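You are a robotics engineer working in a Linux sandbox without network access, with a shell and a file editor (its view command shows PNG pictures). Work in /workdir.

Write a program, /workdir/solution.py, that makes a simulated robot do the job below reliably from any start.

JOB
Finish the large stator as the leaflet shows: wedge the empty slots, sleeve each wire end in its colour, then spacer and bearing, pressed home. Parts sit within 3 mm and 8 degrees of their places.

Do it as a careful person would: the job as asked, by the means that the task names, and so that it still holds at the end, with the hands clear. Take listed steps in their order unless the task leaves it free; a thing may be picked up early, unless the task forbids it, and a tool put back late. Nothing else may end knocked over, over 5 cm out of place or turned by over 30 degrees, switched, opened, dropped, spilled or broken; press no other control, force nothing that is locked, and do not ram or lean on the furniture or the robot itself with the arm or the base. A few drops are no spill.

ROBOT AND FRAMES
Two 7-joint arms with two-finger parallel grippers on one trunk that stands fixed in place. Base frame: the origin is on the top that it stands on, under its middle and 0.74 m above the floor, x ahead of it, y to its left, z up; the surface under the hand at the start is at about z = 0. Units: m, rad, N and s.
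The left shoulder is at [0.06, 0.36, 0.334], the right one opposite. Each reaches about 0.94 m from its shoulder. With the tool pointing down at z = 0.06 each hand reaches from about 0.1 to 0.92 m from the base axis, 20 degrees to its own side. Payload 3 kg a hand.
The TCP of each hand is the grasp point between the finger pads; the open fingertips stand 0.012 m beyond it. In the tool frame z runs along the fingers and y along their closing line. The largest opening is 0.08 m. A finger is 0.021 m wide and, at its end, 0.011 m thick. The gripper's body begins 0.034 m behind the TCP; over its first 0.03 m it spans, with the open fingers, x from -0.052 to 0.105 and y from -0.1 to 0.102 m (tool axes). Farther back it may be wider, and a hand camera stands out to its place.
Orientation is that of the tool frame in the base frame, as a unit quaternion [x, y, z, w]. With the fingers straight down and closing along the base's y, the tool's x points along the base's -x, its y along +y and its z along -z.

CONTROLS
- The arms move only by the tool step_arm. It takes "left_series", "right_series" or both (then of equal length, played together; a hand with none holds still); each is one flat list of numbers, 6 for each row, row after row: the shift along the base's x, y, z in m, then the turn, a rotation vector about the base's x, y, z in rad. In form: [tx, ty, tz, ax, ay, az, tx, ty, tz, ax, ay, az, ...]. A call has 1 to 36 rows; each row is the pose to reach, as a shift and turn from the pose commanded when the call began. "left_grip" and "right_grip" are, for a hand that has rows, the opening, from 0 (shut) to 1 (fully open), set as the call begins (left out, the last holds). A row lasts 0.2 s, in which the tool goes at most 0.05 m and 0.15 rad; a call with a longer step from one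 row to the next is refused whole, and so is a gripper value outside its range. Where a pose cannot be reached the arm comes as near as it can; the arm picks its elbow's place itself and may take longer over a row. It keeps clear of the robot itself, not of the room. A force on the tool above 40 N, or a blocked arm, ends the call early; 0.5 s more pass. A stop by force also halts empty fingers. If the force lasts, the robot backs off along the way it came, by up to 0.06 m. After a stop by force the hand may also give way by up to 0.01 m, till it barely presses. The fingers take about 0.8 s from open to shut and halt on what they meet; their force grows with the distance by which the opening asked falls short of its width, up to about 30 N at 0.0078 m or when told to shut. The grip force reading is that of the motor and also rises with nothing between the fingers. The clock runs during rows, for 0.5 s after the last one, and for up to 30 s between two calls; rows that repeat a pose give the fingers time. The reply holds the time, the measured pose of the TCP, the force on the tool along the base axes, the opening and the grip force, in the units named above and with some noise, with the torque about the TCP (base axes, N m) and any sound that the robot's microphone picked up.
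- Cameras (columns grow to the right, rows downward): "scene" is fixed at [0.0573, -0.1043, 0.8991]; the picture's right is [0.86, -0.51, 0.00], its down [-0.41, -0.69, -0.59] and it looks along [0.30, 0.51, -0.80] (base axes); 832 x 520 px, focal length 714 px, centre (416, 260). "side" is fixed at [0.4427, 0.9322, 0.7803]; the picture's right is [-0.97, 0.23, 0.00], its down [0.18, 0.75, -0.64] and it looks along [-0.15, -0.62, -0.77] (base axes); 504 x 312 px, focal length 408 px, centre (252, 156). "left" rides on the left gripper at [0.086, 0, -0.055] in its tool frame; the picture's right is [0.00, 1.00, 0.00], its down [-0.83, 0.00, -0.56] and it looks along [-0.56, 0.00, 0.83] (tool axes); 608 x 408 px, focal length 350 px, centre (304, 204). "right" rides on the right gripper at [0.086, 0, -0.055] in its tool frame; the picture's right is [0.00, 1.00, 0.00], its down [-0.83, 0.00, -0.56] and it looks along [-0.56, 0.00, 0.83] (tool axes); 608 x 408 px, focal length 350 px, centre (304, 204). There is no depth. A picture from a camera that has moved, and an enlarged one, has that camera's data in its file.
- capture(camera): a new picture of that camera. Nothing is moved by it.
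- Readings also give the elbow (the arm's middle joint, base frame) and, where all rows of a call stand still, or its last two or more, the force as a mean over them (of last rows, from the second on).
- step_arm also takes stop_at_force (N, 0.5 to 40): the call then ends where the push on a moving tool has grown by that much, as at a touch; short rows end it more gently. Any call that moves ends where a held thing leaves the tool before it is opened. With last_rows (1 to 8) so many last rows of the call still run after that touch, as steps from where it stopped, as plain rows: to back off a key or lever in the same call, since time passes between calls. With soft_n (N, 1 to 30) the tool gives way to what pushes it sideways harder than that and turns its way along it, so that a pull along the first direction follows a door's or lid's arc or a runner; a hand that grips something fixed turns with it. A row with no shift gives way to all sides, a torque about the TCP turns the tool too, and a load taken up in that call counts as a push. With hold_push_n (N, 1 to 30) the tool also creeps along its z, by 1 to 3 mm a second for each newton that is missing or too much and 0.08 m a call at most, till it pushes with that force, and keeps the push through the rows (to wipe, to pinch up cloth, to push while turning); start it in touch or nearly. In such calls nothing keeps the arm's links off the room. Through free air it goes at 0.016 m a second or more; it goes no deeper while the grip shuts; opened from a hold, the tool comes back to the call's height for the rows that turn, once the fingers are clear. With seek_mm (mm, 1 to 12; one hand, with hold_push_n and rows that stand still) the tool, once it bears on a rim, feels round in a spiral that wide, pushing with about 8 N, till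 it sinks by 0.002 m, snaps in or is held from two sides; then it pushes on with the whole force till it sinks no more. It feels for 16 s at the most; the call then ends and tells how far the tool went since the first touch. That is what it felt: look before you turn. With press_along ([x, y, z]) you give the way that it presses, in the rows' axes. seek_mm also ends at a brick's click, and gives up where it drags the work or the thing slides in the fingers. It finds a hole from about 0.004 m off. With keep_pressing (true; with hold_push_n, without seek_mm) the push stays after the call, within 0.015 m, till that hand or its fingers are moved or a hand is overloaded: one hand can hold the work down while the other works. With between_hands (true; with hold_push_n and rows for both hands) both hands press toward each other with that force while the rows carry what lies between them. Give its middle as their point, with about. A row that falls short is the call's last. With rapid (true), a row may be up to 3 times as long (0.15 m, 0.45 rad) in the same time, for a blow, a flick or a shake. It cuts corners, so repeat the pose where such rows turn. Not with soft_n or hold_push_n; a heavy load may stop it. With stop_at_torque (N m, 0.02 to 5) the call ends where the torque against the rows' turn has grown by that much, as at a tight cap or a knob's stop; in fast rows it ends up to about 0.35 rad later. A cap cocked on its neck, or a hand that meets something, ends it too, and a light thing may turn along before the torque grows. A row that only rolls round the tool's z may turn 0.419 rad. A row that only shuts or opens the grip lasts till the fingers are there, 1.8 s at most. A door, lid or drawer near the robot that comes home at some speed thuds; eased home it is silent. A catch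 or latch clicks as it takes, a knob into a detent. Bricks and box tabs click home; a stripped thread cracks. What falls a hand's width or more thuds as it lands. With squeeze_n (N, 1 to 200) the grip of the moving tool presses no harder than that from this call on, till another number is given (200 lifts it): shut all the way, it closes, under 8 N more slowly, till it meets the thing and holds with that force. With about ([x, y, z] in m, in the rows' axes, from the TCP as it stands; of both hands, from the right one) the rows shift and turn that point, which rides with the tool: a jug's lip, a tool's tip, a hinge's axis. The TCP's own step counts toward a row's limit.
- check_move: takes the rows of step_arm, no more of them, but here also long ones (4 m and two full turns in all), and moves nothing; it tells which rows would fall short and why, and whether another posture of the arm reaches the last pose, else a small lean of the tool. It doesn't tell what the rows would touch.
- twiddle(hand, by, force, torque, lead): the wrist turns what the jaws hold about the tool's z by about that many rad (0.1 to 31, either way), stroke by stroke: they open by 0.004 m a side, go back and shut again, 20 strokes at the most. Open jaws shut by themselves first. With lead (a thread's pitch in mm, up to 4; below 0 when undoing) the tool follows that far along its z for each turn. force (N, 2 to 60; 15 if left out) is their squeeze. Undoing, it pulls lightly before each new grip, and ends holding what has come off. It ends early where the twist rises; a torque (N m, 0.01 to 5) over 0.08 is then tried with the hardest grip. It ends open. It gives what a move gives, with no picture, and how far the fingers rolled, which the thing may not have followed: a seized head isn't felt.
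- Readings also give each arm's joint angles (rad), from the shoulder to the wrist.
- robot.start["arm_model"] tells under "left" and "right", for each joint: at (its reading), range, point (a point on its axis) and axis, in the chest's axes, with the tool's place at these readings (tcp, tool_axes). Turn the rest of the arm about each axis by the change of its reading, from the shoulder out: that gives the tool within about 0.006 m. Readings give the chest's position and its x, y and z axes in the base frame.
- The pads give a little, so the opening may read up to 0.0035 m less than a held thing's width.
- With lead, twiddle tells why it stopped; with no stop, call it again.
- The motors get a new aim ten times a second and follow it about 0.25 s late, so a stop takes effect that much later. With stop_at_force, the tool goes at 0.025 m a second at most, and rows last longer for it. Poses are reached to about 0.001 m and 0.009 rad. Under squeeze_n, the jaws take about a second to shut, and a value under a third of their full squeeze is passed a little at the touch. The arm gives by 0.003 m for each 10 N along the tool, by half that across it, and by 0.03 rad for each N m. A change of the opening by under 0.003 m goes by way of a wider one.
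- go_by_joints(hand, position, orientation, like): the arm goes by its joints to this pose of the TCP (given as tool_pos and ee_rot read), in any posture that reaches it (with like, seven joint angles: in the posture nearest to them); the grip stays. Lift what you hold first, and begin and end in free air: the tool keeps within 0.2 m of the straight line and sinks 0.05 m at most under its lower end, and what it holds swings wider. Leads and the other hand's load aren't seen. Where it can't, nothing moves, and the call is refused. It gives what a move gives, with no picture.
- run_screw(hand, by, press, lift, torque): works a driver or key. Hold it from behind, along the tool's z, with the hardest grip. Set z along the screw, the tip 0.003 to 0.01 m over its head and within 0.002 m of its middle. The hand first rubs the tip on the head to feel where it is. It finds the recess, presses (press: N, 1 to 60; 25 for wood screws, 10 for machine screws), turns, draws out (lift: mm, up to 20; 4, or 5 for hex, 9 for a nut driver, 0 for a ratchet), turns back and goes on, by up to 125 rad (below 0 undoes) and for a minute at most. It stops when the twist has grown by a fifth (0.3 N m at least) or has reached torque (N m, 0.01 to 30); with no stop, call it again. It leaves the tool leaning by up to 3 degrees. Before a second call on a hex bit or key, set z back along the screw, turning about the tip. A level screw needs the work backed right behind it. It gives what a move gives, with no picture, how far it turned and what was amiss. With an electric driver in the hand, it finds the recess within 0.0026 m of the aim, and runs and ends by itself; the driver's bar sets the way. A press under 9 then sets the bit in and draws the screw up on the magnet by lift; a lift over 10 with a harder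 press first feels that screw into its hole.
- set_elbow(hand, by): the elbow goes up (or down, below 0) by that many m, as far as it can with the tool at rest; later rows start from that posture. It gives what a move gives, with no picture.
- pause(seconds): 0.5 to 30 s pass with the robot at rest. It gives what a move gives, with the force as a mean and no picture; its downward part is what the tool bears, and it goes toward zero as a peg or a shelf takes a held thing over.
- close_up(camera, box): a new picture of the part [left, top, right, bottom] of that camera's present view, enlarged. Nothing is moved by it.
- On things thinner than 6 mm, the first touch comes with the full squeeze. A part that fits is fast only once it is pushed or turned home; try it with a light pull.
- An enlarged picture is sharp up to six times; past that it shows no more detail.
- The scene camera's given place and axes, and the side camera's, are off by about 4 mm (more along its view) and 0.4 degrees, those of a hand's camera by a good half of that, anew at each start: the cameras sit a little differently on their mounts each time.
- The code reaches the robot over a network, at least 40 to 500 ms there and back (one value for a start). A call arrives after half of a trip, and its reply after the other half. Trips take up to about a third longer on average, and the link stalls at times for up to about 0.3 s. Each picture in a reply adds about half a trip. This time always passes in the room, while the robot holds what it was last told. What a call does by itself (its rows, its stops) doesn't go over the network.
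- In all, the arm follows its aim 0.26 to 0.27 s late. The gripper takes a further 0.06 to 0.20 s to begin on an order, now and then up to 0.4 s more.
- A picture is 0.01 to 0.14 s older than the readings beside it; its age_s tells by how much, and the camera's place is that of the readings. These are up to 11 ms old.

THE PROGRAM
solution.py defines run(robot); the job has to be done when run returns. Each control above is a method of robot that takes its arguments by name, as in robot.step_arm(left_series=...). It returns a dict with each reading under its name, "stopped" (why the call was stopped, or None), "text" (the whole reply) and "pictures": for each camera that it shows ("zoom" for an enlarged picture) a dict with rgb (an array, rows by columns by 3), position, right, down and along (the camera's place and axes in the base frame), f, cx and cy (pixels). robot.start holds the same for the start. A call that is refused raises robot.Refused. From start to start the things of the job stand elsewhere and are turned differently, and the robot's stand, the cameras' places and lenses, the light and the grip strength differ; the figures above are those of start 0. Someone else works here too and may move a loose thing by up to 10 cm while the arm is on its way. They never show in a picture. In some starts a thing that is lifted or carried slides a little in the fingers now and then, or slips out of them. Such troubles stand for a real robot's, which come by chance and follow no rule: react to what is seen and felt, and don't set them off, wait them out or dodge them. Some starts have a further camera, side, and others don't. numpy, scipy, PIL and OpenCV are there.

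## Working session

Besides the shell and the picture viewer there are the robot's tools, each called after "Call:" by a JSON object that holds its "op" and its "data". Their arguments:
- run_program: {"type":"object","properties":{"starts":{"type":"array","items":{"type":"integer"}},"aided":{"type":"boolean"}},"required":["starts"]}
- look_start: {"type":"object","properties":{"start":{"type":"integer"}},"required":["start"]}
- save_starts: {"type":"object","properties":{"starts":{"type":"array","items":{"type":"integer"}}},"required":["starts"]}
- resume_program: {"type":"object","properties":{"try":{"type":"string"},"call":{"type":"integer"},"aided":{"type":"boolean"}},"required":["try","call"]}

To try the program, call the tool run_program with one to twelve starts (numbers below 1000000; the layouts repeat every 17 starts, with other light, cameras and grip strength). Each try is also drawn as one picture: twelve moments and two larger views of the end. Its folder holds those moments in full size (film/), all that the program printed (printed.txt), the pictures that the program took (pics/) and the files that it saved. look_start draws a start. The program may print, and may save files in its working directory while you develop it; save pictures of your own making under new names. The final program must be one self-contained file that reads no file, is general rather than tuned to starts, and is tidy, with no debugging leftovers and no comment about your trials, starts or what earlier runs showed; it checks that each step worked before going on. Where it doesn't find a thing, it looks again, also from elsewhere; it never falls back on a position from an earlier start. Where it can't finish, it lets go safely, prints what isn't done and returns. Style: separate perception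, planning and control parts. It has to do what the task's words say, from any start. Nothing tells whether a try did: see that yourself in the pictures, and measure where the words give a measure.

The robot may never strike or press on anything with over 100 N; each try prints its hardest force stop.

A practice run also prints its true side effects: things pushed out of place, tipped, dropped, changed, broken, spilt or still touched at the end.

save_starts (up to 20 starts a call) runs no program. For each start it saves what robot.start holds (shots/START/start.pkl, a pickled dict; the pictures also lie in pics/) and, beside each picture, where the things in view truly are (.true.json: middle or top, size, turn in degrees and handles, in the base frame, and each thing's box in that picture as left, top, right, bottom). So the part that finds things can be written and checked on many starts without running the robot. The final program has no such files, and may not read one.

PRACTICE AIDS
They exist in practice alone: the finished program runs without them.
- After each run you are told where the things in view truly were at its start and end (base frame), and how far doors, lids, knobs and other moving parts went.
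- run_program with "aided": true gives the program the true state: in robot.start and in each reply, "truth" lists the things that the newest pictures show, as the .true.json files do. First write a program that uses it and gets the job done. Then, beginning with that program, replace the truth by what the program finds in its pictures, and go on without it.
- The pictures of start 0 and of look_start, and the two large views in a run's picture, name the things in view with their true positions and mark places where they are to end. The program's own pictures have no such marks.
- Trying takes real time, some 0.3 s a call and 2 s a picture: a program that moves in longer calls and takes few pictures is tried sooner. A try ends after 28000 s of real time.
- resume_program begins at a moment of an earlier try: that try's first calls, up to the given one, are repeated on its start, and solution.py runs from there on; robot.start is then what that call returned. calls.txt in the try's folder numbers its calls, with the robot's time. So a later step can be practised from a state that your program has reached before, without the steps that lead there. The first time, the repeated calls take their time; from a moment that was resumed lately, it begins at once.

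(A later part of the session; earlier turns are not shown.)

```bash
cd /workdir; cat src/30_plan.py
```

```text
# ==========================================================================
# Planning: kinematics, free room, and the choice of hand, grasp and posture
# ==========================================================================

DOWN = pose(axes=np.diag([-1.0, 1.0, -1.0]))
FULL_OPENING = 0.08
TRAVEL_HEIGHT = 0.18        # of the TCP between strokes
SHORT_STROKE = 0.05
APPROACH, LETTING_GO = 10 * MM, 6 * MM      # by how much the fingers then stand wider than the part
TALLEST, FARTHEST = 0.28, 0.64              # height and depth allowed for where the table has not been searched
FINGERTIP, FINGERTIP_FLAT = 12 * MM, 6.5 * MM
YAWS = np.arange(0, 360, 10) * DEG
TILTS = np.array([0, 6, -6, 12, -12, 18, -18, 23, -23, 30, -30, 40, -40]) * DEG
ELBOW_SWINGS = (0.0, 0.7, -0.7, 1.5, -1.5)
# Postures from folded ahead to turned outward, with the shoulder edge-on to the work.  Any way may lead over them.
FOLDED = np.array([(0.6, -0.8, 0.0, 2.45, 0.0, 1.4, -0.8), (0.0, -0.8, 0.0, 2.45, 0.0, 1.4, -0.8),
                   (-1.2, -0.8, 0.0, 2.45, 0.0, 1.4, -0.8), (0.0, 0.2, -1.3, 1.8, 0.2, 1.3, -0.8),
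                   (0.85, 0.25, -2.15, 1.95, 0.2, 1.3, -0.8)])
PARKED = {'left': FOLDED[-1], 'right': FOLDED[1]}
LEAST_ROOM = 0.3            # of the margin wished for

# Low and high corners in the tool frame: body, block, plug, camera rod, camera, camera's back, wrist.
HAND_BODY = np.array([((-33, -103, -110), (33, 101, -34)), ((-54, -19, -85), (-30, 19, -45)),
                      ((-54, -45, -85), (-30, -19, -53)), ((30, -18, -75), (75, 18, -51)),
                      ((75, -14, -75), (106, 14, -49)), ((30, -20, -110), (112, 20, -62)),
                      ((-45, -45, -170), (45, 100, -110))]) * MM


def hand_boxes(opening, load=0.0):
    """The hand's body, its fingers at this opening, and a part that hangs this far below the TCP."""
    gape, boxes = opening / 2 / MM, []
    for side in (-1, 1):
        for half, thick, back, front in ((6.5, 11, 8, 12), (10.5, 11, -8, 8), (10.5, 27, -40, -8)):
            ys = sorted((side * gape, side * (gape + thick)))
            boxes.append(((-half, ys[0], back), (half, ys[1], front)))
    if load:
        boxes.append(((-20, -16, 0), (20, 16, load / MM)))
    return np.concatenate([HAND_BODY, np.array(boxes) * MM])


class Chain:
    """The kinematics of one arm, for many postures at once."""

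    def __init__(self, start, hand):
        model = start['arm_model'][hand]
        chest = pose(start['chest position'], np.array(start['chest axes']).T)
        self.zero = np.array(model['at'])
        self.low, self.high = np.array(model['range']).T
        self.low[1] = max(self.low[1], -1.4)      # leaning back farther, the arm comes too near its own foot
        self.points = carried(chest, np.array(model['point']))
        self.axes = np.array(model['axis']) @ chest[:3, :3].T
        self.axes /= np.linalg.norm(self.axes, axis=1, keepdims=True)
        self.tool = chest @ pose(model['tcp'], Rotation.from_matrix(np.array(model['tool_axes']).T).as_matrix())

    def forward(self, postures):
        """The tool's poses, and a point and the direction of each joint's axis."""
        link = np.tile(np.eye(4), (len(postures), 1, 1))
        points, axes = np.empty((2, len(postures), 7, 3))
        for j, (point, axis) in enumerate(zip(self.points, self.axes)):
            points[:, j], axes[:, j] = link[:, :3, :3] @ point + link[:, :3, 3], link[:, :3, :3] @ axis
            cross, angle = np.cross(np.eye(3), axis), (postures[:, j] - self.zero[j])[:, None, None]
            link[:, :3, :3] = link[:, :3, :3] @ (np.eye(3) + np.sin(angle) * cross + (1 - np.cos(angle)) * (cross @ cross))
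            link[:, :3, 3] = points[:, j] - link[:, :3, :3] @ point
        return link @ self.tool, points, axes

    def inverse(self, goals, postures, steps):
        """Postures near the given ones for these tool poses, and whether each got there."""
        for _ in range(steps):
            tools, points, axes = self.forward(postures)
            error = np.c_[goals[:, :3, 3] - tools[:, :3, 3], 0.3 * rotation_between(tools, goals)]
            slopes = np.concatenate([np.cross(axes, tools[:, None, :3, 3] - points), 0.3 * axes], 2)
            slopes *= np.clip(self.slack(postures) / 0.15, 0.2, 1)[..., None] ** 0.5
            step = (slopes @ np.linalg.solve(slopes.transpose(0, 2, 1) @ slopes + 1e-4 * np.eye(6), error[..., None]))[..., 0]
            step *= np.clip(self.slack(postures) / 0.15, 0.2, 1) ** 0.5
            step /= np.maximum(1, np.abs(step).max(1, keepdims=True) / 0.5)
            postures = np.clip(postures + step, self.low + 0.012, self.high - 0.012)
        return postures, np.linalg.norm(error, axis=1) < MM

    def slack(self, postures):
        return np.minimum(postures - self.low, self.high - postures)

    def seeds(self, goals):
        """For each goal, first guesses with the elbow swung to several sides."""
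        hand = np.sign(self.axes[0, 2])
        offset = goals[:, :2, 3] - 0.2 * goals[:, :2, 2] - self.points[0, :2]
        heading = hand * np.arctan2(offset[:, 1], offset[:, 0])
        roll = heading - hand * np.arctan2(-goals[:, 1, 0], -goals[:, 0, 0])
        middle = (self.low[6] + self.high[6]) / 2
        seeds = np.tile([0, -0.3, 0, 2.5, 0, 0.9, 0], (len(goals), len(ELBOW_SWINGS), 1))
        seeds[..., 0], seeds[..., 2] = heading[:, None] - np.array(ELBOW_SWINGS), np.array(ELBOW_SWINGS) * hand
        seeds[..., 6] = ((roll - middle + np.pi) % (2 * np.pi) - np.pi + middle)[:, None]
        return np.clip(seeds.reshape(-1, 7), self.low + 0.1, self.high - 0.1)

    def spheres(self, postures):
        """Spheres (centre and radius) round the arm from its shoulder to its elbow, and from there to its hand."""
        tools, points, axes = self.forward(postures)

        def along(first, last, radius, count):
            centres = first[:, None] + np.linspace(0, 1, count)[:, None] * (last - first)[:, None]
            return np.concatenate([centres, np.full(centres.shape[:2] + (1,), radius)], 2)

        shoulder, elbow, wrist = points[:, 1], points[:, 3], points[:, 5]
        flange = tools[:, :3, 3] - 0.16 * tools[:, :3, 2]
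        upper = [along(shoulder - 0.07 * axes[:, 1], shoulder + 0.07 * axes[:, 1], 0.062, 4),
                 along(shoulder, points[:, 2], 0.062, 6)]
        middle, beside = (elbow + 2 * wrist) / 3, 0.08 * axes[:, 5]
        lower = [along(elbow, middle, 0.062, 5), along(middle + 0.6 * beside, wrist + beside, 0.05, 3),
                 along(wrist, flange - 0.085 * tools[:, :3, 2], 0.056, 2),
                 along(flange, flange - 0.045 * tools[:, :3, 2], 0.048, 2)]
        return np.concatenate(upper, 1), np.concatenate(lower, 1)

    def foot(self):
        """Spheres round the arm's foot and column, with the distance that the robot keeps from them."""
        x, y, _ = self.points[0]
        return np.array([[x + dx, y, z, radius] for dx, z, radius in (
            (0, 0.0, 0.108), (0, 0.04, 0.108), (0, 0.08, 0.104), (0, 0.12, 0.098), (0, 0.16, 0.07), (0, 0.20, 0.07),
            (0, 0.24, 0.07), (0, 0.28, 0.07), (-0.05, 0.02, 0.12), (-0.1, 0.02, 0.11))])


def spheres(points, radius, margin):
    """Obstacles are rows of a centre, a radius and the margin wished for round it."""
    points = np.asarray(points, float).reshape(-1, 3)
    return np.c_[points, np.broadcast_to(radius, len(points)), np.full(len(points), margin)]


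def obstacles_of(scene, aim=None):
    """Spheres round all that is known on the table, but for the part, wire or shaft at the aim."""
    groups = [spheres([(0.0, 0, z) for z in (0.0, 0.04, 0.08)], 0.055, 15 * MM),
              spheres([(-0.01 - 0.1 * z, 0, z) for z in np.arange(0.1, 0.8, 0.01)], np.linspace(0.04, 0.07, 70), 15 * MM)]
    if scene.stator is None:
        return np.vstack(groups)
    posts = [spheres(carried(part.pose, grid([0.0], [0.0], -np.arange(0, part.shape.length, 5 * MM))),
                     part.shape.width / 2, 12 * MM) for part in scene.parts if part.shape in (WEDGE, SLEEVE)]
    posts += [spheres(carried(part.pose, arc((0, 0, -5 * MM), part.shape.width / 2 - 5 * MM, 8)[:, :3]), 6 * MM, 12 * MM)
              for part in scene.parts if part.shape in (SPACER, BEARING)]
    for angle in WIRE_ANGLES:
        heights = np.arange(78, 115, 3) * MM
        sleeved = any(seat.shape is SLEEVE and seat.angle == angle for seat in scene.filled)
        posts.append(spheres(carried(scene.stator @ turn(z=angle), grid([SLEEVE.radius], [0.0], heights)),
                             np.where(sleeved & (heights < SLEEVE.home), SLEEVE.width / 2, MM), 7 * MM))
    posts.append(spheres(carried(scene.stator, grid([0.0], [0.0], np.arange(81, 110, 4) * MM)), 6 * MM, 7 * MM))
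    groups += [post for post in posts
               if aim is None or np.linalg.norm(post[:, :2].mean(0) - aim[:2, 3]) > 5 * MM]
    disc = grid(span(60 * MM, 6 * MM), span(60 * MM, 6 * MM), [WINDING_TOP - 4 * MM])
    groups.append(spheres(carried(scene.stator, disc[np.hypot(*disc[:, :2].T) < 56 * MM]), 4 * MM, 3 * MM))
    wall = np.vstack([arc((0, 0, z), STATOR_RADIUS - 6 * MM, 40)[:, :3] for z in np.arange(20, 61, 10) * MM])
    groups.append(spheres(carried(scene.stator, wall), 7 * MM, 8 * MM))
    nest = grid(span(51 * MM, 8.5 * MM), span(68 * MM, 8.5 * MM), [8 * MM])
    groups.append(spheres(carried(scene.stator, nest[np.hypot(*nest[:, :2].T) > 50 * MM]), 8 * MM, 8 * MM))
    for rack in scene.racks:
        board = grid(span(72 * MM, 9 * MM), span(14 * MM, 7 * MM), [RACK_TOP / 2])
        groups.append(spheres(carried(rack, board), RACK_TOP / 2 + MM, 4 * MM))
    if scene.leaflet is not None:
        y, rise = grid(span(LEAFLET_WIDTH / 2 + 0.015, 0.015), np.linspace(0, 1, 21)).T
        face = np.c_[rise * LEAFLET_LEAN + 16 * MM, y, rise * LEAFLET_HEIGHT - 8 * MM]
        groups.append(spheres(carried(scene.leaflet, face), 20 * MM, 16 * MM))
    return np.vstack(groups)


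def room_round_boxes(tools, boxes, obstacles):
    """For each tool pose, the least distance of its boxes from an obstacle, in margins."""
    obstacles = np.broadcast_to(obstacles, (len(tools),) + obstacles.shape[-2:])
    local = ((obstacles[..., :3] - tools[:, None, :3, 3]) @ tools[:, :3, :3]).astype(np.float32)
    distance = np.inf
    for low, high in boxes.astype(np.float32):
        outside = local - np.clip(local, low, high)
        distance = np.minimum(distance, np.einsum('ijk,ijk->ij', outside, outside))
    return ((np.sqrt(distance) - obstacles[..., 3]) / obstacles[..., 4]).min(1, initial=1.0)


@dataclass
class Stroke:
    """A way straight down to a pose: the pose above it, and the posture in which the arm starts there."""
    hand: str
    low: np.ndarray
    high: np.ndarray
    posture: np.ndarray
    cost: float


class Planner:
    def __init__(self, start, scene):
        self.scene = scene
        self.chains = {hand: Chain(start, hand) for hand in HANDS}
        self.feet = np.vstack([chain.foot() for chain in self.chains.values()])
        self.idle_arm = {hand: np.concatenate(self.chains[other].spheres(PARKED[other][None]), 1)[0]
                         for hand, other in zip(HANDS, HANDS[::-1])}

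    def headroom(self, points):
        """How far these points are from the table, from unsearched things on it, and from the wall behind it."""
        floor, wall = TALLEST, FARTHEST
        if self.scene.leaflet is not None:
            floor = TALLEST * (np.linalg.norm(points[..., :2] - self.scene.stator[:2, 3], axis=-1) > WORK_RADIUS + 0.1)
            wall = self.scene.leaflet[0, 3] + LEAFLET_DEPTH - 20 * MM
        return np.minimum(points[..., 2] - floor, wall - points[..., 0])

    def hand_room(self, tools, boxes, obstacles, least_margin=MM):
        """Free room round the hand, in margins up to 1, from the things, the arms' feet and the table."""
        obstacles = np.vstack([obstacles, spheres(self.feet[:, :3], self.feet[:, 3], 15 * MM)])
        obstacles[:, 4] = np.maximum(obstacles[:, 4], least_margin)
        obstacles = obstacles[cdist(obstacles[:, :3], tools[:, :3, 3]).min(1) - obstacles[:, 3] < 0.23]
        room = np.concatenate([room_round_boxes(tools[k:k + 200], boxes, obstacles) for k in range(0, len(tools), 200)])
        for k, box in enumerate(boxes):
            corners = grid(*box.T) @ tools[:, :3, :3].transpose(0, 2, 1) + tools[:, None, :3, 3]
            margin = max(least_margin, 12 * MM if k < len(HAND_BODY) else MM)
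            room = np.minimum(room, self.headroom(corners).min(1) / margin)
        return room

    def arm_room(self, hand, postures, obstacles):
        """Free room round the arm's links, and between its hand and its own upper arm."""
        chain, margin = self.chains[hand], 30 * MM
        upper, lower = chain.spheres(postures)
        links = np.concatenate([upper[:, -2:], lower], 1)
        obstacles = np.vstack([obstacles[::5, :4], self.feet, self.idle_arm[hand] + [0, 0, 0, 25 * MM]])
        distance = (cdist(links[..., :3].reshape(-1, 3), obstacles[:, :3]) - obstacles[:, 3]).min(1)
        distance = np.minimum(distance.reshape(links.shape[:2]), self.headroom(links)) - links[..., 3]
        shoulder, wrist = upper[:, :7, None], lower[:, None, 4:] + [0, 0, 0, 15 * MM]
        own = np.linalg.norm(shoulder[..., :3] - wrist[..., :3], axis=-1) - shoulder[..., 3] - wrist[..., 3]
        upper = np.concatenate([upper, np.full(upper.shape[:2] + (1,), margin)], 2)
        return np.minimum(np.minimum(distance.min(1), own.min((1, 2))) / margin,
                          room_round_boxes(chain.forward(postures)[0], HAND_BODY, upper))

    def strokes(self, hand, lows, opening, now, aim=None, shortest=SHORT_STROKE):
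        """The best stroke down to each of these poses that has one, the best of all first."""
        chain, obstacles, boxes = self.chains[hand], obstacles_of(self.scene, aim), hand_boxes(opening)
        lows = np.array(lows)
        room = self.hand_room(lows, boxes, obstacles)
        clear = np.flatnonzero(room > LEAST_ROOM)
        postures, index = chain.seeds(lows[clear]), np.repeat(clear, len(ELBOW_SWINGS))
        room, slack, best = room[index], np.full(len(index), np.inf), {}
        for rise, onward in ((0.0, 0.0), (0.5, 0.0), (1.0, 0.0), (1.0, 0.5), (1.0, 1.0)):
            if not len(index):
                break
            goals = lows[index]
            goals[:, 2, 3] += rise * shortest
            goals[:, 2, 3] += onward * np.maximum(TRAVEL_HEIGHT - goals[:, 2, 3], 0)
            before = postures
            postures, there = chain.inverse(goals, postures, 12 if rise else 50)
            there &= (np.abs(postures - before).max(1) < 0.7) | (rise == 0)
            room = np.minimum(room, self.arm_room(hand, postures, obstacles))
            stretch = np.linalg.norm(chain.forward(postures)[1][:, 5] - chain.points[1], axis=1)
            slack = np.min([slack, chain.slack(postures).min(1), 8 * (0.72 - stretch)], 0)
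            keep = there & (room > LEAST_ROOM)
            postures, goals, index, room, slack = (array[keep] for array in (postures, goals, index, room, slack))
            if rise == 1:
                costs = (4 * (1 - room) + 2 * np.clip(1 - slack / 0.25, 0, 1) ** 2 + 1.5 * (1 - onward)
                         + 0.4 * np.abs(postures[:, 2]) + 0.05 * np.abs(postures - now).sum(1))
                for k, goal, posture, cost in zip(index, goals, postures, costs):
                    if k not in best or cost < best[k].cost:
                        best[k] = Stroke(hand, lows[k], goal, posture, cost)
        return sorted(best.values(), key=lambda stroke: stroke.cost)

    def route(self, hand, start, goal, boxes):
        """Postures to go through, by straight lines in the joints, or None: the shortest way on a roadmap."""
        chain, obstacles = self.chains[hand], obstacles_of(self.scene)

        def rooms(postures):
            tools = chain.forward(postures)[0]
            return self.hand_room(tools, boxes, obstacles, 20 * MM), self.arm_room(hand, postures, obstacles), tools[:, 2, 3]

        ends = np.array([start, goal])
        end_hand, end_arm, _ = rooms(ends)

        def fit(postures):
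            hand_room, arm_room, height = rooms(postures)
            wanted = (end_hand - 0.1 + 2 * cdist(postures, ends, 'chebyshev')).min(1)
            return (hand_room >= np.minimum(wanted, 0.95)) & (arm_room >= min(end_arm.min() - 0.1, 0.6)), height

        def clear(one, other):
            good, height = fit(np.linspace(one, other, int(np.abs(other - one).max() / 0.05) + 3))
            return good.all() and height.min() > min(height[0], height[-1]) - 0.03

        random = np.random.default_rng(0)
        for count in (0, 60, 500):
            shares = np.clip(random.uniform(-0.5, 1.5, (count, 1)), 0, 1)
            nodes = start + shares * (goal - start) + random.normal(size=(count, 7)) * random.uniform(0.05, 0.6, (count, 1))
            nodes = np.clip(np.vstack([FOLDED, nodes]), chain.low + 0.03, chain.high - 0.03)
            way = shortest_way(np.vstack([ends, nodes[fit(nodes)[0]]]), clear)
            if way:
                return way
        return None


def shortest_way(nodes, clear):
    """The shortest way from the first node to the second, or None.  Its legs are checked as they are needed."""
    lengths, checked = cdist(nodes, nodes) + 0.5, set()
    for _ in range(300):
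        before, path = dijkstra(lengths, indices=1, return_predecessors=True)[1], [0]
        if before[0] < 0:
            break
        while path[-1] != 1:
            path.append(before[path[-1]])
        for leg in zip(path, path[1:]):
            if leg not in checked and not clear(*nodes[list(leg)]):
                lengths[leg] = lengths[leg[::-1]] = 0
                break
            checked.add(leg)
        else:
            return list(nodes[path[1:]])
    return None


@dataclass
class Transfer:
    """How a part gets from one place to another, and how it sits in the tool meanwhile."""
    part: Part
    held: np.ndarray
    width: float
    pick: Stroke
    place: Stroke
    cost: float


def grasp(shape, tilt):
    """The tool's pose, in the part's frame, when it grips the part leaning about the closing line."""
    rise = max(0.0, FINGERTIP * (np.cos(tilt) - 1) + FINGERTIP_FLAT * abs(np.sin(tilt)))
    return shift(z=shape.hold + rise) @ turn(y=tilt) @ DOWN


def symmetries(shape):
    return np.array([turn(z=yaw) for yaw in ((0, np.pi) if shape is WEDGE else YAWS)])


def plan_transfers(planner, parts, target, postures, active):
    """Ways to take one of these like parts to the target, the best first.

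    The active hand and an upright tool are preferred.
    """
    shape, transfers = parts[0].shape, []
    sides = [(shape.width, turn())] + [(shape.thickness, turn(z=np.pi / 2))] * (shape is WEDGE)
    for handicap, hand, tilt in sorted((3 * abs(tilt) + 2.5 * (hand != active), hand, tilt)
                                       for hand in HANDS for tilt in TILTS):
        if transfers and transfers[0].cost < handicap + 1:
            break
        for width, side in sides:
            tool = side @ grasp(shape, tilt)
            tools = symmetries(shape) @ tool
            places = planner.strokes(hand, target @ tools, width + LETTING_GO, postures[hand], target)
            for part in parts if places else []:
                for pick in planner.strokes(hand, part.pose @ tools, width + APPROACH, postures[hand], part.pose)[:2]:
                    place = min(places, key=lambda stroke: stroke.cost + 0.1 * np.abs(stroke.posture - pick.posture).sum())
                    transfers.append(Transfer(part, np.linalg.inv(tool), width, pick, place,
                                              handicap + pick.cost + place.cost))
        transfers.sort(key=lambda transfer: transfer.cost)
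    return transfers


def plan_views(planner, hand, camera, now):
    """Places from which the hand's camera sees the stator from sides that differ widely, the farthest first."""
    middle, views = carried(planner.scene.stator, np.array([0, 0, RIM_TOP])), []
    for distance, count in ((0.33, 1), (0.21, 3)):
        back = pose(-carried(camera, np.array([0, 0, distance])))
        tools = [pose(middle) @ turn(z=yaw) @ turn(y=tilt) @ DOWN @ back for yaw in YAWS[::2] for tilt in (0, 20 * DEG)]
        strokes = planner.strokes(hand, tools, FULL_OPENING, now, shortest=0)

        def likeness(stroke):
            return sum(max(0, 2 - np.linalg.norm(rotation_between(view.high, stroke.high))) ** 2 for view in views)

        for _ in range(min(count, len(strokes))):
            views.append(min(strokes, key=lambda stroke: stroke.cost + likeness(stroke)))
            strokes = [stroke for stroke in strokes if stroke is not views[-1]]
    return views
```

```bash
cd /workdir; cat src/40_control.py src/50_job.py src/90_debug.py
```

```text
# ==========================================================================
# Control: one arm with its gripper and camera
# ==========================================================================

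def floats(values):
    return [float(value) for value in np.ravel(values)]


class Arm:
    def __init__(self, robot, hand, planner):
        self.robot, self.hand, self.planner = robot, hand, planner
        self.reply = robot.start
        self.aim = self.pose
        self.load = 0.0
        self.mount, self.cast = None, np.zeros(2)
        camera = robot.start['pictures'][hand]
        self.view_size = np.array(camera['rgb'].shape[1::-1])
        self.view = dict(camera, rgb=np.zeros((1, 1, 3)))
        self.camera = np.linalg.inv(pose(self.pose[:3, 3], planner.chains[hand].tool[:3, :3])) @ camera_pose(camera)

    def reading(self, name):
        return np.array(self.reply[f'{self.hand}_{name}'])

    @property
    def pose(self):
        return pose(self.reading('tool_pos'), Rotation.from_quat(self.reading('ee_rot')).as_matrix())

    @property
    def posture(self):
        return self.reading('joint angles')

    @property
    def width(self):
        return float(self.reading('width'))

    def travel(self, posture, goal=None):
        """Go through free air to this posture, or to the tool pose that it stands for."""
        route = self.planner.route(self.hand, self.posture, posture, hand_boxes(self.width, self.load))
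        if route is None:
            log('  no route',self.hand,self.posture.tolist(),posture.round(3).tolist()) #DBG
            raise Setback('no clear way for the arm')
        for stop in route:
            self.hop(stop, goal if stop is route[-1] else None)

    def hop(self, posture, goal=None):
        """Go straight to a posture by the joints.

        Close to the robot's own body that is refused: such a hop is halved, and its last bit goes by rows.
        """
        tool = self.planner.chains[self.hand].forward(posture[None])[0][0] if goal is None else goal
        try:
            self.reply = self.robot.go_by_joints(hand=self.hand, position=floats(tool[:3, 3]), like=floats(posture),
                                                 orientation=floats(Rotation.from_matrix(tool[:3, :3]).as_quat()))
            stopped = self.reply['stopped']
            self.aim = self.pose if stopped else tool
        except self.robot.Refused:
            log('  refused',self.posture,posture) #DBG
            if np.abs(posture - self.posture).max() > 0.4 and np.linalg.norm(tool - self.aim) > 0.15:
                self.hop((self.posture + posture) / 2)
                return self.hop(posture, goal)
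            stopped = self.move(tool) if self.reaches(tool) else 'out of reach'
        if np.abs(self.posture-posture).max()>.15: log('  other posture',self.posture,posture) #DBG
        if stopped:
            raise Setback(f'the arm did not get there ({stopped})')

    def rows(self, goal, step):
        """Rows of step_arm for a straight line from the commanded pose to the goal."""
        move, twist = goal[:3, 3] - self.aim[:3, 3], rotation_between(self.aim, goal)
        count = int(np.clip(np.ceil(max(np.linalg.norm(move) / step, np.linalg.norm(twist) / 0.1)), 1, 30))
        return np.linspace(0, 1, count + 1)[1:, None] * np.r_[move, twist]

    def reaches(self, goal):
        reply = self.robot.check_move(**{f'{self.hand}_series': floats(self.rows(goal, 0.02))})
        if reply.get(f'{self.hand} hand would fall short'): log('  short',self.pose[:3,3],goal[:3,3],self.posture,reply['text']) #DBG
        return not reply.get(f'{self.hand} hand would fall short')

    def move(self, goal, step=0.02, rest=0, opening=None, force=None):
        """Move in a straight line, then rest for some rows.  Returns why it stopped early, or None."""
        rows = self.rows(goal, step)
        order = {f'{self.hand}_series': floats(np.vstack([rows] + [rows[-1]] * rest))}
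        if opening is not None:
            order[f'{self.hand}_grip'] = float(min(opening / FULL_OPENING, 1))
        if force is not None:
            order['stop_at_force'] = force
        self.reply = self.robot.step_arm(**order)
        stopped = self.reply['stopped'] or ('out of reach' if 'out of reach' in self.reply['text'] else None)
        self.aim = self.pose if stopped else goal
        return stopped

    def at_height(self, z):
        return shift(z=z - self.aim[2, 3]) @ self.aim

    def grip(self, opening):
        return self.move(self.aim, rest=1, opening=opening)

    def settle(self, goal, tolerance=0.45 * MM):
        """Bring the measured TCP over the goal's place."""
        self.move(goal, 4 * MM, rest=1)
        for _ in range(4):
            error = goal[:2, 3] - self.pose[:2, 3]
            if np.linalg.norm(error) < tolerance:
                break
            self.move(shift(*0.6 * error) @ self.aim, rest=1)

    def picture(self, data):
        return Picture(data, np.eye(4) if self.mount is None else self.mount, self.cast)

    def close_up(self, corner, size):
        box = np.round(np.r_[corner, corner + size]).astype(int).tolist()
        return self.robot.close_up(camera=self.hand, box=box)['pictures']['zoom']

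    def look(self, points):
        """A picture enlarged as far as it still holds these points."""
        local = carried(np.linalg.inv(self.pose @ self.camera), np.array(points))
        pixels = [self.view['cx'], self.view['cy']] + self.view['f'] * local[:, :2] / local[:, 2:]
        size = self.view_size * np.clip((np.ptp(pixels, axis=0) / self.view_size).max(), 0.2, 1)
        middle = (pixels.min(0) + pixels.max(0)) / 2
        return self.picture(self.close_up(np.clip(middle - size / 2, 0, self.view_size - size), size))

    def overview(self):
        """The camera's whole view at twice its size, from four enlarged quarters."""
        half = self.view_size // 2
        quarters = [[self.close_up(half * (column, row), half) for column in (0, 1)] for row in (0, 1)]
        rgb = np.vstack([np.hstack([quarter['rgb'] for quarter in row]) for row in quarters])
        picture = self.picture(dict(quarters[0][0], rgb=rgb))
        picture.balance()
        self.cast = picture.cast
        return picture

    def tool_in(self, picture):
        """Where the tool stood when its camera took the picture."""
        return picture.given @ np.linalg.inv(self.camera)


# ==========================================================================
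# The job
# ==========================================================================

CLEAR_HEIGHT = 0.42
SURVEY_PLACES = ((0.385, 0.25, 0.55),)
TOUCH = 3.0
PROBES = np.array([(0, 0), (0, 0), (1, 0), (-1, 0), (0, 1), (0, -1), (2, 0), (-2, 0)]) * MM


class Job:
    def __init__(self, robot):
        self.scene = Scene()
        self.planner = Planner(robot.start, self.scene)
        self.arms = {hand: Arm(robot, hand, self.planner) for hand in HANDS}
        self.arm = self.arms['right']

    def use(self, hand):
        """Let this hand work, with the other one out of its way."""
        if hand != self.arm.hand:
            self.arm.travel(PARKED[self.arm.hand])
            self.arms[hand].reply = self.arm.reply
            self.arm = self.arms[hand]

    def view_from(self, tools):
        strokes = self.planner.strokes(self.arm.hand, tools, FULL_OPENING, self.arm.posture, shortest=0)
        if not strokes:
            raise Setback('no place to look from')
        self.arm.travel(strokes[0].posture, strokes[0].high)
        self.arm.move(self.arm.aim, rest=1)

    def survey(self):
        arm, scene = self.arm, self.scene
        for place in SURVEY_PLACES:
            self.view_from([pose(place, [[0, 1, 0], [1, 0, 0], [0, 0, -1]]) @ np.linalg.inv(arm.camera)])
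            picture = arm.overview()
            scene.stator = find_stator(picture)
            scene.leaflet = find_leaflet(picture, scene.stator)
            if arm.mount is None:
                scene.racks, scene.parts = read_overview(picture, scene.stator)
                self.calibrate()
                picture.camera = picture.given @ arm.mount
                scene.leaflet = find_leaflet(picture, scene.stator)
            scene.racks, scene.parts = read_overview(picture, scene.stator)

    def calibrate(self):
        arm, pictures = self.arm, []
        for stroke in plan_views(self.planner, arm.hand, arm.camera, arm.posture):
            arm.travel(stroke.posture, stroke.high)
            arm.move(arm.aim, rest=1)
            pictures.append(arm.look(carried(self.scene.stator, arc((0, 0, RIM_TOP), STATOR_RADIUS + 12 * MM)[:, :3])))
        self.scene.stator, arm.mount = calibrate(pictures, self.scene.stator)
        for p in pictures: show('calib',p,placed(self.scene.stator,stator_edges())) #DBG

    def pick(self, transfer):
        arm, part, stroke = self.arm, transfer.part, transfer.pick
        arm.grip(transfer.width + APPROACH)
        arm.travel(stroke.posture, stroke.high)
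        if not arm.reaches(stroke.low):
            raise Setback('out of reach')
        arm.move(shift(z=SHORT_STROKE) @ stroke.low, rest=2)
        part.pose = stroke.low @ transfer.held
        found = measure_part(arm.look(box_round(part.pose, part.shape, 10 * MM)), part)
        if found is None:
            raise Setback('not seen where it was')
        goal = stood_up(found) @ np.linalg.inv(part.pose) @ stroke.low
        part.pose = stood_up(found)
        arm.move(shift(z=22 * MM) @ goal, 0.01)
        stopped = arm.move(goal, 4 * MM, rest=1, force=5)
        log('  pick err',((arm.pose-goal)[:3,3]*1e3).round(2),stopped) #DBG
        if stopped:
            raise Setback('the fingers met something')
        arm.grip(0)
        log('  width',arm.width,arm.reading('contact_force')) #DBG
        if not -3 * MM < arm.width - transfer.width < MM:
            raise Setback('the grip missed')
        held = np.linalg.inv(arm.pose) @ part.pose
        held[1, 3] = 0
        self.scene.parts.remove(part)
        arm.load = part.shape.length + part.shape.hold
        stopped = arm.move(shift(z=25 * MM) @ goal, 5 * MM) or arm.move(arm.at_height(stroke.high[2, 3]))
        if stopped:
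            raise Setback(stopped)
        return held

    def insert(self, seat, transfer, held):
        arm, part, shape, stroke = self.arm, transfer.part, seat.shape, transfer.place
        arm.travel(stroke.posture, stroke.high)
        over = shape.entry + shape.length
        planned = np.linalg.inv(self.scene.stator) @ stroke.low @ transfer.held

        def tool_for(top, probe=(0, 0)):
            return (self.scene.stator @ shift(z=top - shape.release) @ planned @ shift(*probe) @ np.linalg.inv(held))

        for probe in PROBES:
            stopped = arm.move(tool_for(over + 15 * MM), rest=2)
            if stopped:
                raise Setback(stopped)
            stator = measure_stator(arm.look(box_round(seat.pose(self.scene.stator, 70 * MM), shape, 45 * MM)), self.scene.stator)
            if stator is None:
                raise Setback('the stator is not where it was')
            self.scene.stator = stator
            picture = arm.look(box_round(arm.pose @ held, shape, 6 * MM))
            held = measure_held(picture, arm.tool_in(picture), part, held)
            if held is None:
                raise Setback('the part is not seen in the fingers')
            goal = tool_for(over + 2.5 * MM, probe)
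            arm.move(goal, 4 * MM, rest=1)
            log('  hover err',((arm.pose-goal)[:3,3]*1e3).round(2)) #DBG
            goal = tool_for(over - 4 * MM, probe)
            stopped = arm.move(goal, 0.7 * MM, force=TOUCH)
            log('  entry err',((arm.pose-goal)[:3,3]*1e3).round(2),str(stopped)[:60],arm.reading('contact_force')) #DBG
            if not stopped:
                goal = tool_for(shape.release, probe)
                stopped = arm.move(goal, 1.5 * MM, force=2 * TOUCH)
                log('  down err',((arm.pose-goal)[:3,3]*1e3).round(2),str(stopped)[:60],arm.reading('contact_force')) #DBG
                break
        else:
            raise Setback('it does not go in')
        arm.grip(transfer.width + LETTING_GO)
        arm.load = 0.0
        self.scene.filled.append(seat)
        if shape in (SPACER, BEARING):
            self.press_ring(seat, tool_for(shape.release))
        arm.move(shift(z=30 * MM) @ arm.aim, 5 * MM)
        arm.move(arm.at_height(max(stroke.high[2, 3], arm.aim[2, 3])), rest=2)
        p=arm.look(box_round(seat.pose(self.scene.stator, shape.home), shape, 20 * MM)); show('done',p,np.zeros((0,6))) #DBG

    def press_ring(self, seat, tool):
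        arm, shape = self.arm, seat.shape
        arm.move(shift(z=shape.release + 20 * MM - tool[2, 3]) @ tool, 4 * MM)
        arm.grip(16 * MM)
        stopped = arm.move(arm.at_height(shape.home + FINGERTIP - 5 * MM), 1.2 * MM, force=18)
        log('  press',(arm.pose[2,3]-FINGERTIP-shape.home)*1e3,stopped,'snap' in arm.reply['text']) #DBG

    def fit(self, seat):
        parts = [part for part in self.scene.parts if part.colour == seat.colour]
        postures = {hand: arm.posture for hand, arm in self.arms.items()}
        transfers = plan_transfers(self.planner, parts, seat.pose(self.scene.stator, seat.shape.release), postures, self.arm.hand)
        if not transfers:
            raise Setback('no plan')
        transfer = transfers[0]
        log(seat,transfer.pick.hand,round(transfer.cost,2),'tilt',round(np.arcsin(transfer.pick.low[2,0])/DEG),'t',self.arm.reply['time']) #DBG
        self.use(transfer.pick.hand)
        if self.arm.mount is None:
            self.calibrate()
        self.insert(seat, transfer, self.pick(transfer))

    def do(self):
        for arm in self.arms.values():
            arm.move(arm.at_height(CLEAR_HEIGHT), 0.04)
        self.use('left')
        self.survey()
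        seats = ([Seat(WEDGE, 'white', angle * DEG) for angle in (180, 0, 90, 270)]
                 + [Seat(SLEEVE, colour, angle) for colour, angle in zip(SLEEVE_COLOURS, WIRE_ANGLES)]
                 + [Seat(SPACER, 'brass', 0.0), Seat(BEARING, 'steel', 0.0)])
        for seat in seats:
            self.fit(seat)


def run(robot):
    try:
        Job(robot).do()
    except Setback as setback:
        print('Not done:', setback)


from PIL import Image as _Image
_count=[0]
np.set_printoptions(suppress=True,precision=3,linewidth=200,legacy='1.25')
def show(name,picture,edges):
    im=np.clip(picture.rgb,0,255).astype(np.uint8)
    for u in picture.project(edges[:,:3]): cv2.circle(im,tuple(int(v) for v in np.round(np.clip(u,-1e4,1e4)*8)),8,(0,255,0),-1,cv2.LINE_AA,3)
    _count[0]+=1; _Image.fromarray(im).save('d%03d_%s.jpg'%(_count[0],name),quality=90)
def log(*a):
    with open('log.txt','a') as f: print(*a,file=f)
```

```bash
cd /workdir; cat runs/022_start0/log.txt; ls runs/022_start0; echo; cat runs/022_start5/log.txt; ls runs/022_start5; tail -5 runs/022_start5/calls.txt
```

```text
stator score 0.72
calibrate [ 1.07  0.59  0.   -0.    0.   -0.77  1.93  0.46  5.23 -0.74 -0.93 -1.7 ] [0.8, 0.79, 0.73, 0.79]
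wedge at 180 degrees left 3.68 tilt 18 t 35.3
  part white 0.89 1.0 [ 0.4   1.23 -0.  ] [-0.14  0.05  0.04]
  pick err [-0.89 -0.4   0.58] None
  width 0.0104 [-0.1  0.5 -0.2]
  stator 0.57 [ 0.01  0.4  -0.01] [-0.   -0.    0.02]
  held white (0.83, array([-0.26, -0.24, -0.09]), array([ 0.2, -0. , -0. ])) (0.9, array([-1.9 , -0.21,  3.84]), array([ 0.1, -4.3, -0. ]))
  hover err [ 0.65 -0.14  0.52]
  entry err [-0.35  0.16  0.72] None [ 0.   0.1 -0.7]
  down err [1.05 0.76 1.22] None [ 0.3  0.  -1.4]
wedge at 0 degrees left 0.36 tilt 0 t 78.2
  part white 0.78 1.0 [ 0.21  1.3  -0.  ] [-0.13  0.06 -0.05]
  pick err [0.79 0.16 0.9 ] None
  width 0.0104 [ 0.  -0.5  1.3]
  stator 0.71 [-0.11 -0.06 -0.  ] [-0.    0.    0.03]
  held white (0.61, array([0.06, 0.25, 0.05]), array([-0.1, -0. ,  0.1])) (0.65, array([-0.73,  0.17,  2.76]), array([-0.1, -3.8,  0.1]))
  hover err [1.47 0.78 0.96]
  entry err [ 0.77 -0.32  0.46] None [-0.1  0.6  0.2]
  down err [ 0.47 -0.52 -0.04] None [-0.1 -0.2 -0.5]
wedge at 90 degrees left 1.33 tilt 6 t 109.9
  part white 0.95 1.0 [0.36 1.35 0.  ] [-0.08 -0.29 -0.37]
  pick err [ 0.04  0.13 -0.41] None
  width 0.0019 [-0.1  0.9  0.5]
  stator 0.62 [ 0.13 -0.16  0.  ] [-0.   -0.    0.01]
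  held white (0.31, array([-0.04,  0.14, -0.01]), array([-0.1, -0.2, -0.1])) (0.37, array([0.26, 0.03, 7.31]), array([  0.1, -17.9,  -0.1]))
  hover err [-0.66  0.67  0.12]
  entry err [-0.86  0.67  0.52] None [ 0.4  0.2 -0.3]
  down err [0.14 0.57 0.22] None [-0.1  0.2 -0.2]
wedge at 270 degrees left 2.18 tilt 18 t 143.4
  part white 0.87 1.0 [ 0.51  0.85 -0.  ] [-0.04  0.05 -0.01]
  pick err [ 0.09  1.77 -1.02] None
  width 0.0104 [-0.2  0.4  0.3]
  stator 0.83 [0.02 0.03 0.06] [-0.    0.   -0.05]
  held white (0.65, array([-0.1 , -0.09, -0.01]), array([ 0.1, -0.4, -0.1])) (0.69, array([ 0.82, -0.13,  2.43]), array([ 0.1, -6. , -0.1]))
  hover err [-0.17 -0.81 -1.26]
  entry err [ 0.43  0.19 -0.26] None [-0.3  0.8 -0.3]
  down err [0.73 0.29 0.34] None [0. 1. 0.]
black sleeve left 1.05 tilt 0 t 178.8
  part black 0.71 1.0 [0.78 1.96 0.  ] [-1.07  0.02  0.  ]
  pick err [-0.71  0.3  -0.1 ] None
  width 0.006 [ 0.5 -0.4  1. ]
  stator 0.71 [ 0.17 -0.08  0.3 ] [-0.    0.   -0.02]
  held black (0.47, array([0.21, 0.06, 0.11]), array([-0.1, -1.6, -0. ])) (0.52, array([-2.9 , -0.11,  1.94]), array([-0.2,  0.8,  0. ]))
  hover err [ 0.49  0.59 -0.67]
  entry err [-0.31  0.19  1.23] stopped in row 10 (left hand): the force on the tool changed [-0.4 -0.1  0.2]
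  stator 0.71 [-0.15  0.14  0.1 ] [-0.    0.    0.02]
  held black (0.42, array([0.01, 0.  , 0.02]), array([ 0. , -0.1,  0. ])) (0.47, array([-3.37, -0.13,  1.95]), array([-0.1,  2.7, -0. ]))
  hover err [ 0.46 -0.45 -0.28]
  entry err [-0.44 -0.75 -1.78] None [ 0.4 -0.3  0.8]
  down err [ 0.46 -0.25 -0.58] stopped in row 22 (left hand): the force on the tool changed [ 1.3 -0.4  0.3]
red sleeve left 1.92 tilt 12 t 220.6
  part red 0.64 1.0 [0.87 2.   0.  ] [-0.68  0.47  0.  ]
  pick err [-0.05  0.19 -0.49] None
  width 0.006 [0.4 0.  0.7]
  stator 0.65 [-0.16 -0.05 -0.18] [-0.    0.    0.03]
  held red (0.49, array([0.24, 0.02, 0.13]), array([ 0.1, -1.1,  0. ])) (0.51, array([-3.36, -0.15,  2.32]), array([-0. ,  0.9,  0. ]))
  hover err [-0.5  -0.25 -0.15]
  entry err [0.8  0.35 0.35] None [ 0.6 -0.2  0.4]
  down err [ 0.4  -0.25  0.45] None [-0.4 -0.3 -0.4]
yellow sleeve left 1.93 tilt 12 t 257.8
  part yellow 0.73 1.0 [1.48 1.91 0.  ] [-0.87 -0.93 -0.  ]
  pick err [ 0.96  0.52 -0.89] None
  width 0.0056 [-0.1  0.3 -0.8]
  stator 0.65 [ 0.16  0.03 -0.18] [-0.    0.   -0.03]
  held yellow (0.56, array([-0.35,  0.06, -0.13]), array([-0., -1., -0.])) (0.58, array([-3.66, -0.14,  1.97]), array([-0.1,  0.6, -0. ]))
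  hover err [-1.23 -0.43  0.16]
  entry err [-0.33  0.27  0.16] None [0.4 0.  0.7]
  down err [-0.33 -0.33 -0.34] None [-0.4  1.   3.4]
blue sleeve left 1.21 tilt 0 t 293.9
  part blue 0.76 1.0 [-0.7   3.67  0.  ] [-0.38 -0.89 -0.  ]
  pick err [ 1.05 -0.78 -2.2 ] None
  width 0.0056 [ 1.2  1.2 -0.1]
  stator 0.61 [-0.27  0.05 -0.08] [-0.    0.    0.03]
  held blue (0.36, array([0.01, 0.11, 0.05]), array([ 0.1, -1.6,  0. ])) (0.4, array([-4.79,  0.09,  2.64]), array([0.1, 2.6, 0. ]))
  hover err [-0.14  0.07 -0.63]
  entry err [-0.14  0.17  0.07] None [0.  0.7 0. ]
  down err [ 0.06  0.27 -0.13] stopped in row 22 (left hand): the force on the tool changed [0.3 0.4 0.7]
brass spacer left 1.79 tilt -18 t 327.5
  part brass 0.68 1.0 [ 0.41  1.78 -0.  ] [-0.  0.  0.]
  pick err [-0.81  0.82  0.68] None
  width 0.0208 [ 0.3  0.2 -0.4]
  stator 0.55 [ 0.47 -0.2   0.02] [-0.    0.   -0.11]
  held brass (0.55, array([-0.27, -0.19, -0.11]), array([-0.1,  1.2,  0. ])) (0.7, array([-3.75, -0.05,  2.73]), array([-0. ,  2.5, -0. ]))
  hover err [ 0.01  0.49 -0.54]
  entry err [ 0.11  0.09 -0.44] None [-2.8  1.3  0. ]
  down err [-0.29 -0.01  0.46] None [0.1 0.9 1.2]
  press 2.3000000000000105 stopped in row 16 (left hand): the force on the tool changed by as much as was asked; the commanded pose now lies on the row's line, as far along as the tool got False
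steel bearing left 1.48 tilt 12 t 374.9
  part steel 0.75 1.0 [ 0.66  1.42 -0.  ] [ 0. -0. -0.]
  pick err [-0.16 -1.12  0.31] None
  width 0.0308 [0.8 0.2 0.2]
  stator 0.54 [-0.19  0.07 -0.16] [-0.    0.    0.08]
  held steel (0.54, array([-0.37, -0.06,  0.  ]), array([-0.2,  1.8, -0. ])) (0.59, array([-1.55,  0.06,  0.81]), array([-0.1,  1.5, -0. ]))
  hover err [-1.26 -0.83 -0.14]
  entry err [ 0.34 -0.43 -0.54] stopped in row 10 (left hand): the force on the tool changed [-1.2  1.6 -0.7]
  stator 0.55 [0.27 0.12 0.11] [-0.    0.   -0.01]
  held steel (0.55, array([-0.19,  0.1 ,  0.06]), array([-0.1,  0.2, -0. ])) (0.58, array([-1.11, -0.06,  0.8 ]), array([ 0. , -0.3,  0. ]))
  hover err [ 1.47 -0.16  0.17]
  entry err [-0.33  0.14  0.67] None [ 0.6  0.2 -0.7]
  down err [0.07 0.24 0.67] None [ 0.  -0.3  1. ]
  press 1.899999999999999 stopped in row 15 (left hand): the force on the tool changed by as much as was asked; the commanded pose now lies on the row's line, as far along as the tool got True
calls.txt
d001_calib.jpg
d002_calib.jpg
d003_calib.jpg
d004_calib.jpg
d005_part.jpg
d006_stator.jpg
d007_held.jpg
d008_done.jpg
d009_part.jpg
d010_stator.jpg
d011_held.jpg
d012_done.jpg
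d013_part.jpg
d014_stator.jpg
d015_held.jpg
d016_done.jpg
d017_part.jpg
d018_stator.jpg
d019_held.jpg
d020_done.jpg
d021_part.jpg
d022_stator.jpg
d023_held.jpg
d024_stator.jpg
d025_held.jpg
d026_done.jpg
d027_part.jpg
d028_stator.jpg
d029_held.jpg
d030_done.jpg
d031_part.jpg
d032_stator.jpg
d033_held.jpg
d034_done.jpg
d035_part.jpg
d036_stator.jpg
d037_held.jpg
d038_done.jpg
d039_part.jpg
d040_stator.jpg
d041_held.jpg
d042_done.jpg
d043_part.jpg
d044_stator.jpg
d045_held.jpg
d046_stator.jpg
d047_held.jpg
d048_done.jpg
film
film.png
log.txt
pics
printed.txt
solution.py

stator score 0.71
calibrate [ 0.77  2.53  0.   -0.    0.    0.45  1.47  1.73  2.13  1.56  1.87 -1.49] [0.8, 0.76, 0.79, 0.77]
wedge at 180 degrees left 1.56 tilt -12 t 39.3
  part white 0.83 1.0 [-0.02  0.01 -0.  ] [-0.03  0.04  0.04]
  pick err [-0.06  0.48  0.41] None
  width 0.0104 [0.2 0.7 0.8]
calls.txt
d001_calib.jpg
d002_calib.jpg
d003_calib.jpg
d004_calib.jpg
d005_part.jpg
film
film.png
log.txt
pics
printed.txt
solution.py
27 62.1 s step_arm
28 64.4 s step_arm
29 66.1 s step_arm
30 67.9 s step_arm
31 70.1 s step_arm
```

View /workdir/start0/pics/000_scene.png

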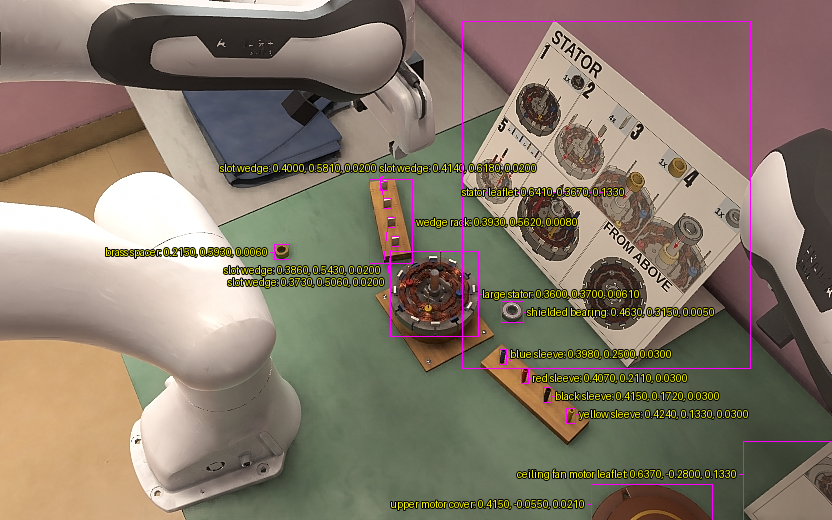

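```bash
cd /workdir; cat dev/mont.py; cd runs/022_start0; python ../../dev/mont.py /tmp/m1.jpg 4 0.7 d008* d012* d016* d020* d026* d030* d034* d038* d042* d048* d023* d045*;  python ../../dev/mont.py /tmp/m2.jpg 4 0.7 d007* d011* d015* d019* d029* d033* d037* d041* d021* d035* d039* d043*; cat ../022_start5/printed.txt
```

```text
import sys
from PIL import Image, ImageDraw
def mont(files,out='/tmp/a.png',cols=2,scale=1.0):
    ims=[Image.open(f) if isinstance(f,str) else Image.fromarray(f) for f in files]
    w,h=int(ims[0].size[0]*scale),int(ims[0].size[1]*scale)
    W=Image.new('RGB',(w*cols,h*((len(ims)+cols-1)//cols)))
    for n,im in enumerate(ims):
        im=im.convert('RGB').resize((w,h),Image.LANCZOS)
        if isinstance(files[n],str): ImageDraw.Draw(im).text((3,3),files[n].split('/')[-1],fill=(255,255,0))
        W.paste(im,(w*(n%cols),h*(n//cols)))
    W.save(out)
if __name__=='__main__':
    mont(sys.argv[4:],sys.argv[1],int(sys.argv[2]),float(sys.argv[3]))
Not done: stopped in row 6 (left hand): the held thing left the tool; the commanded pose is now the measured one
```

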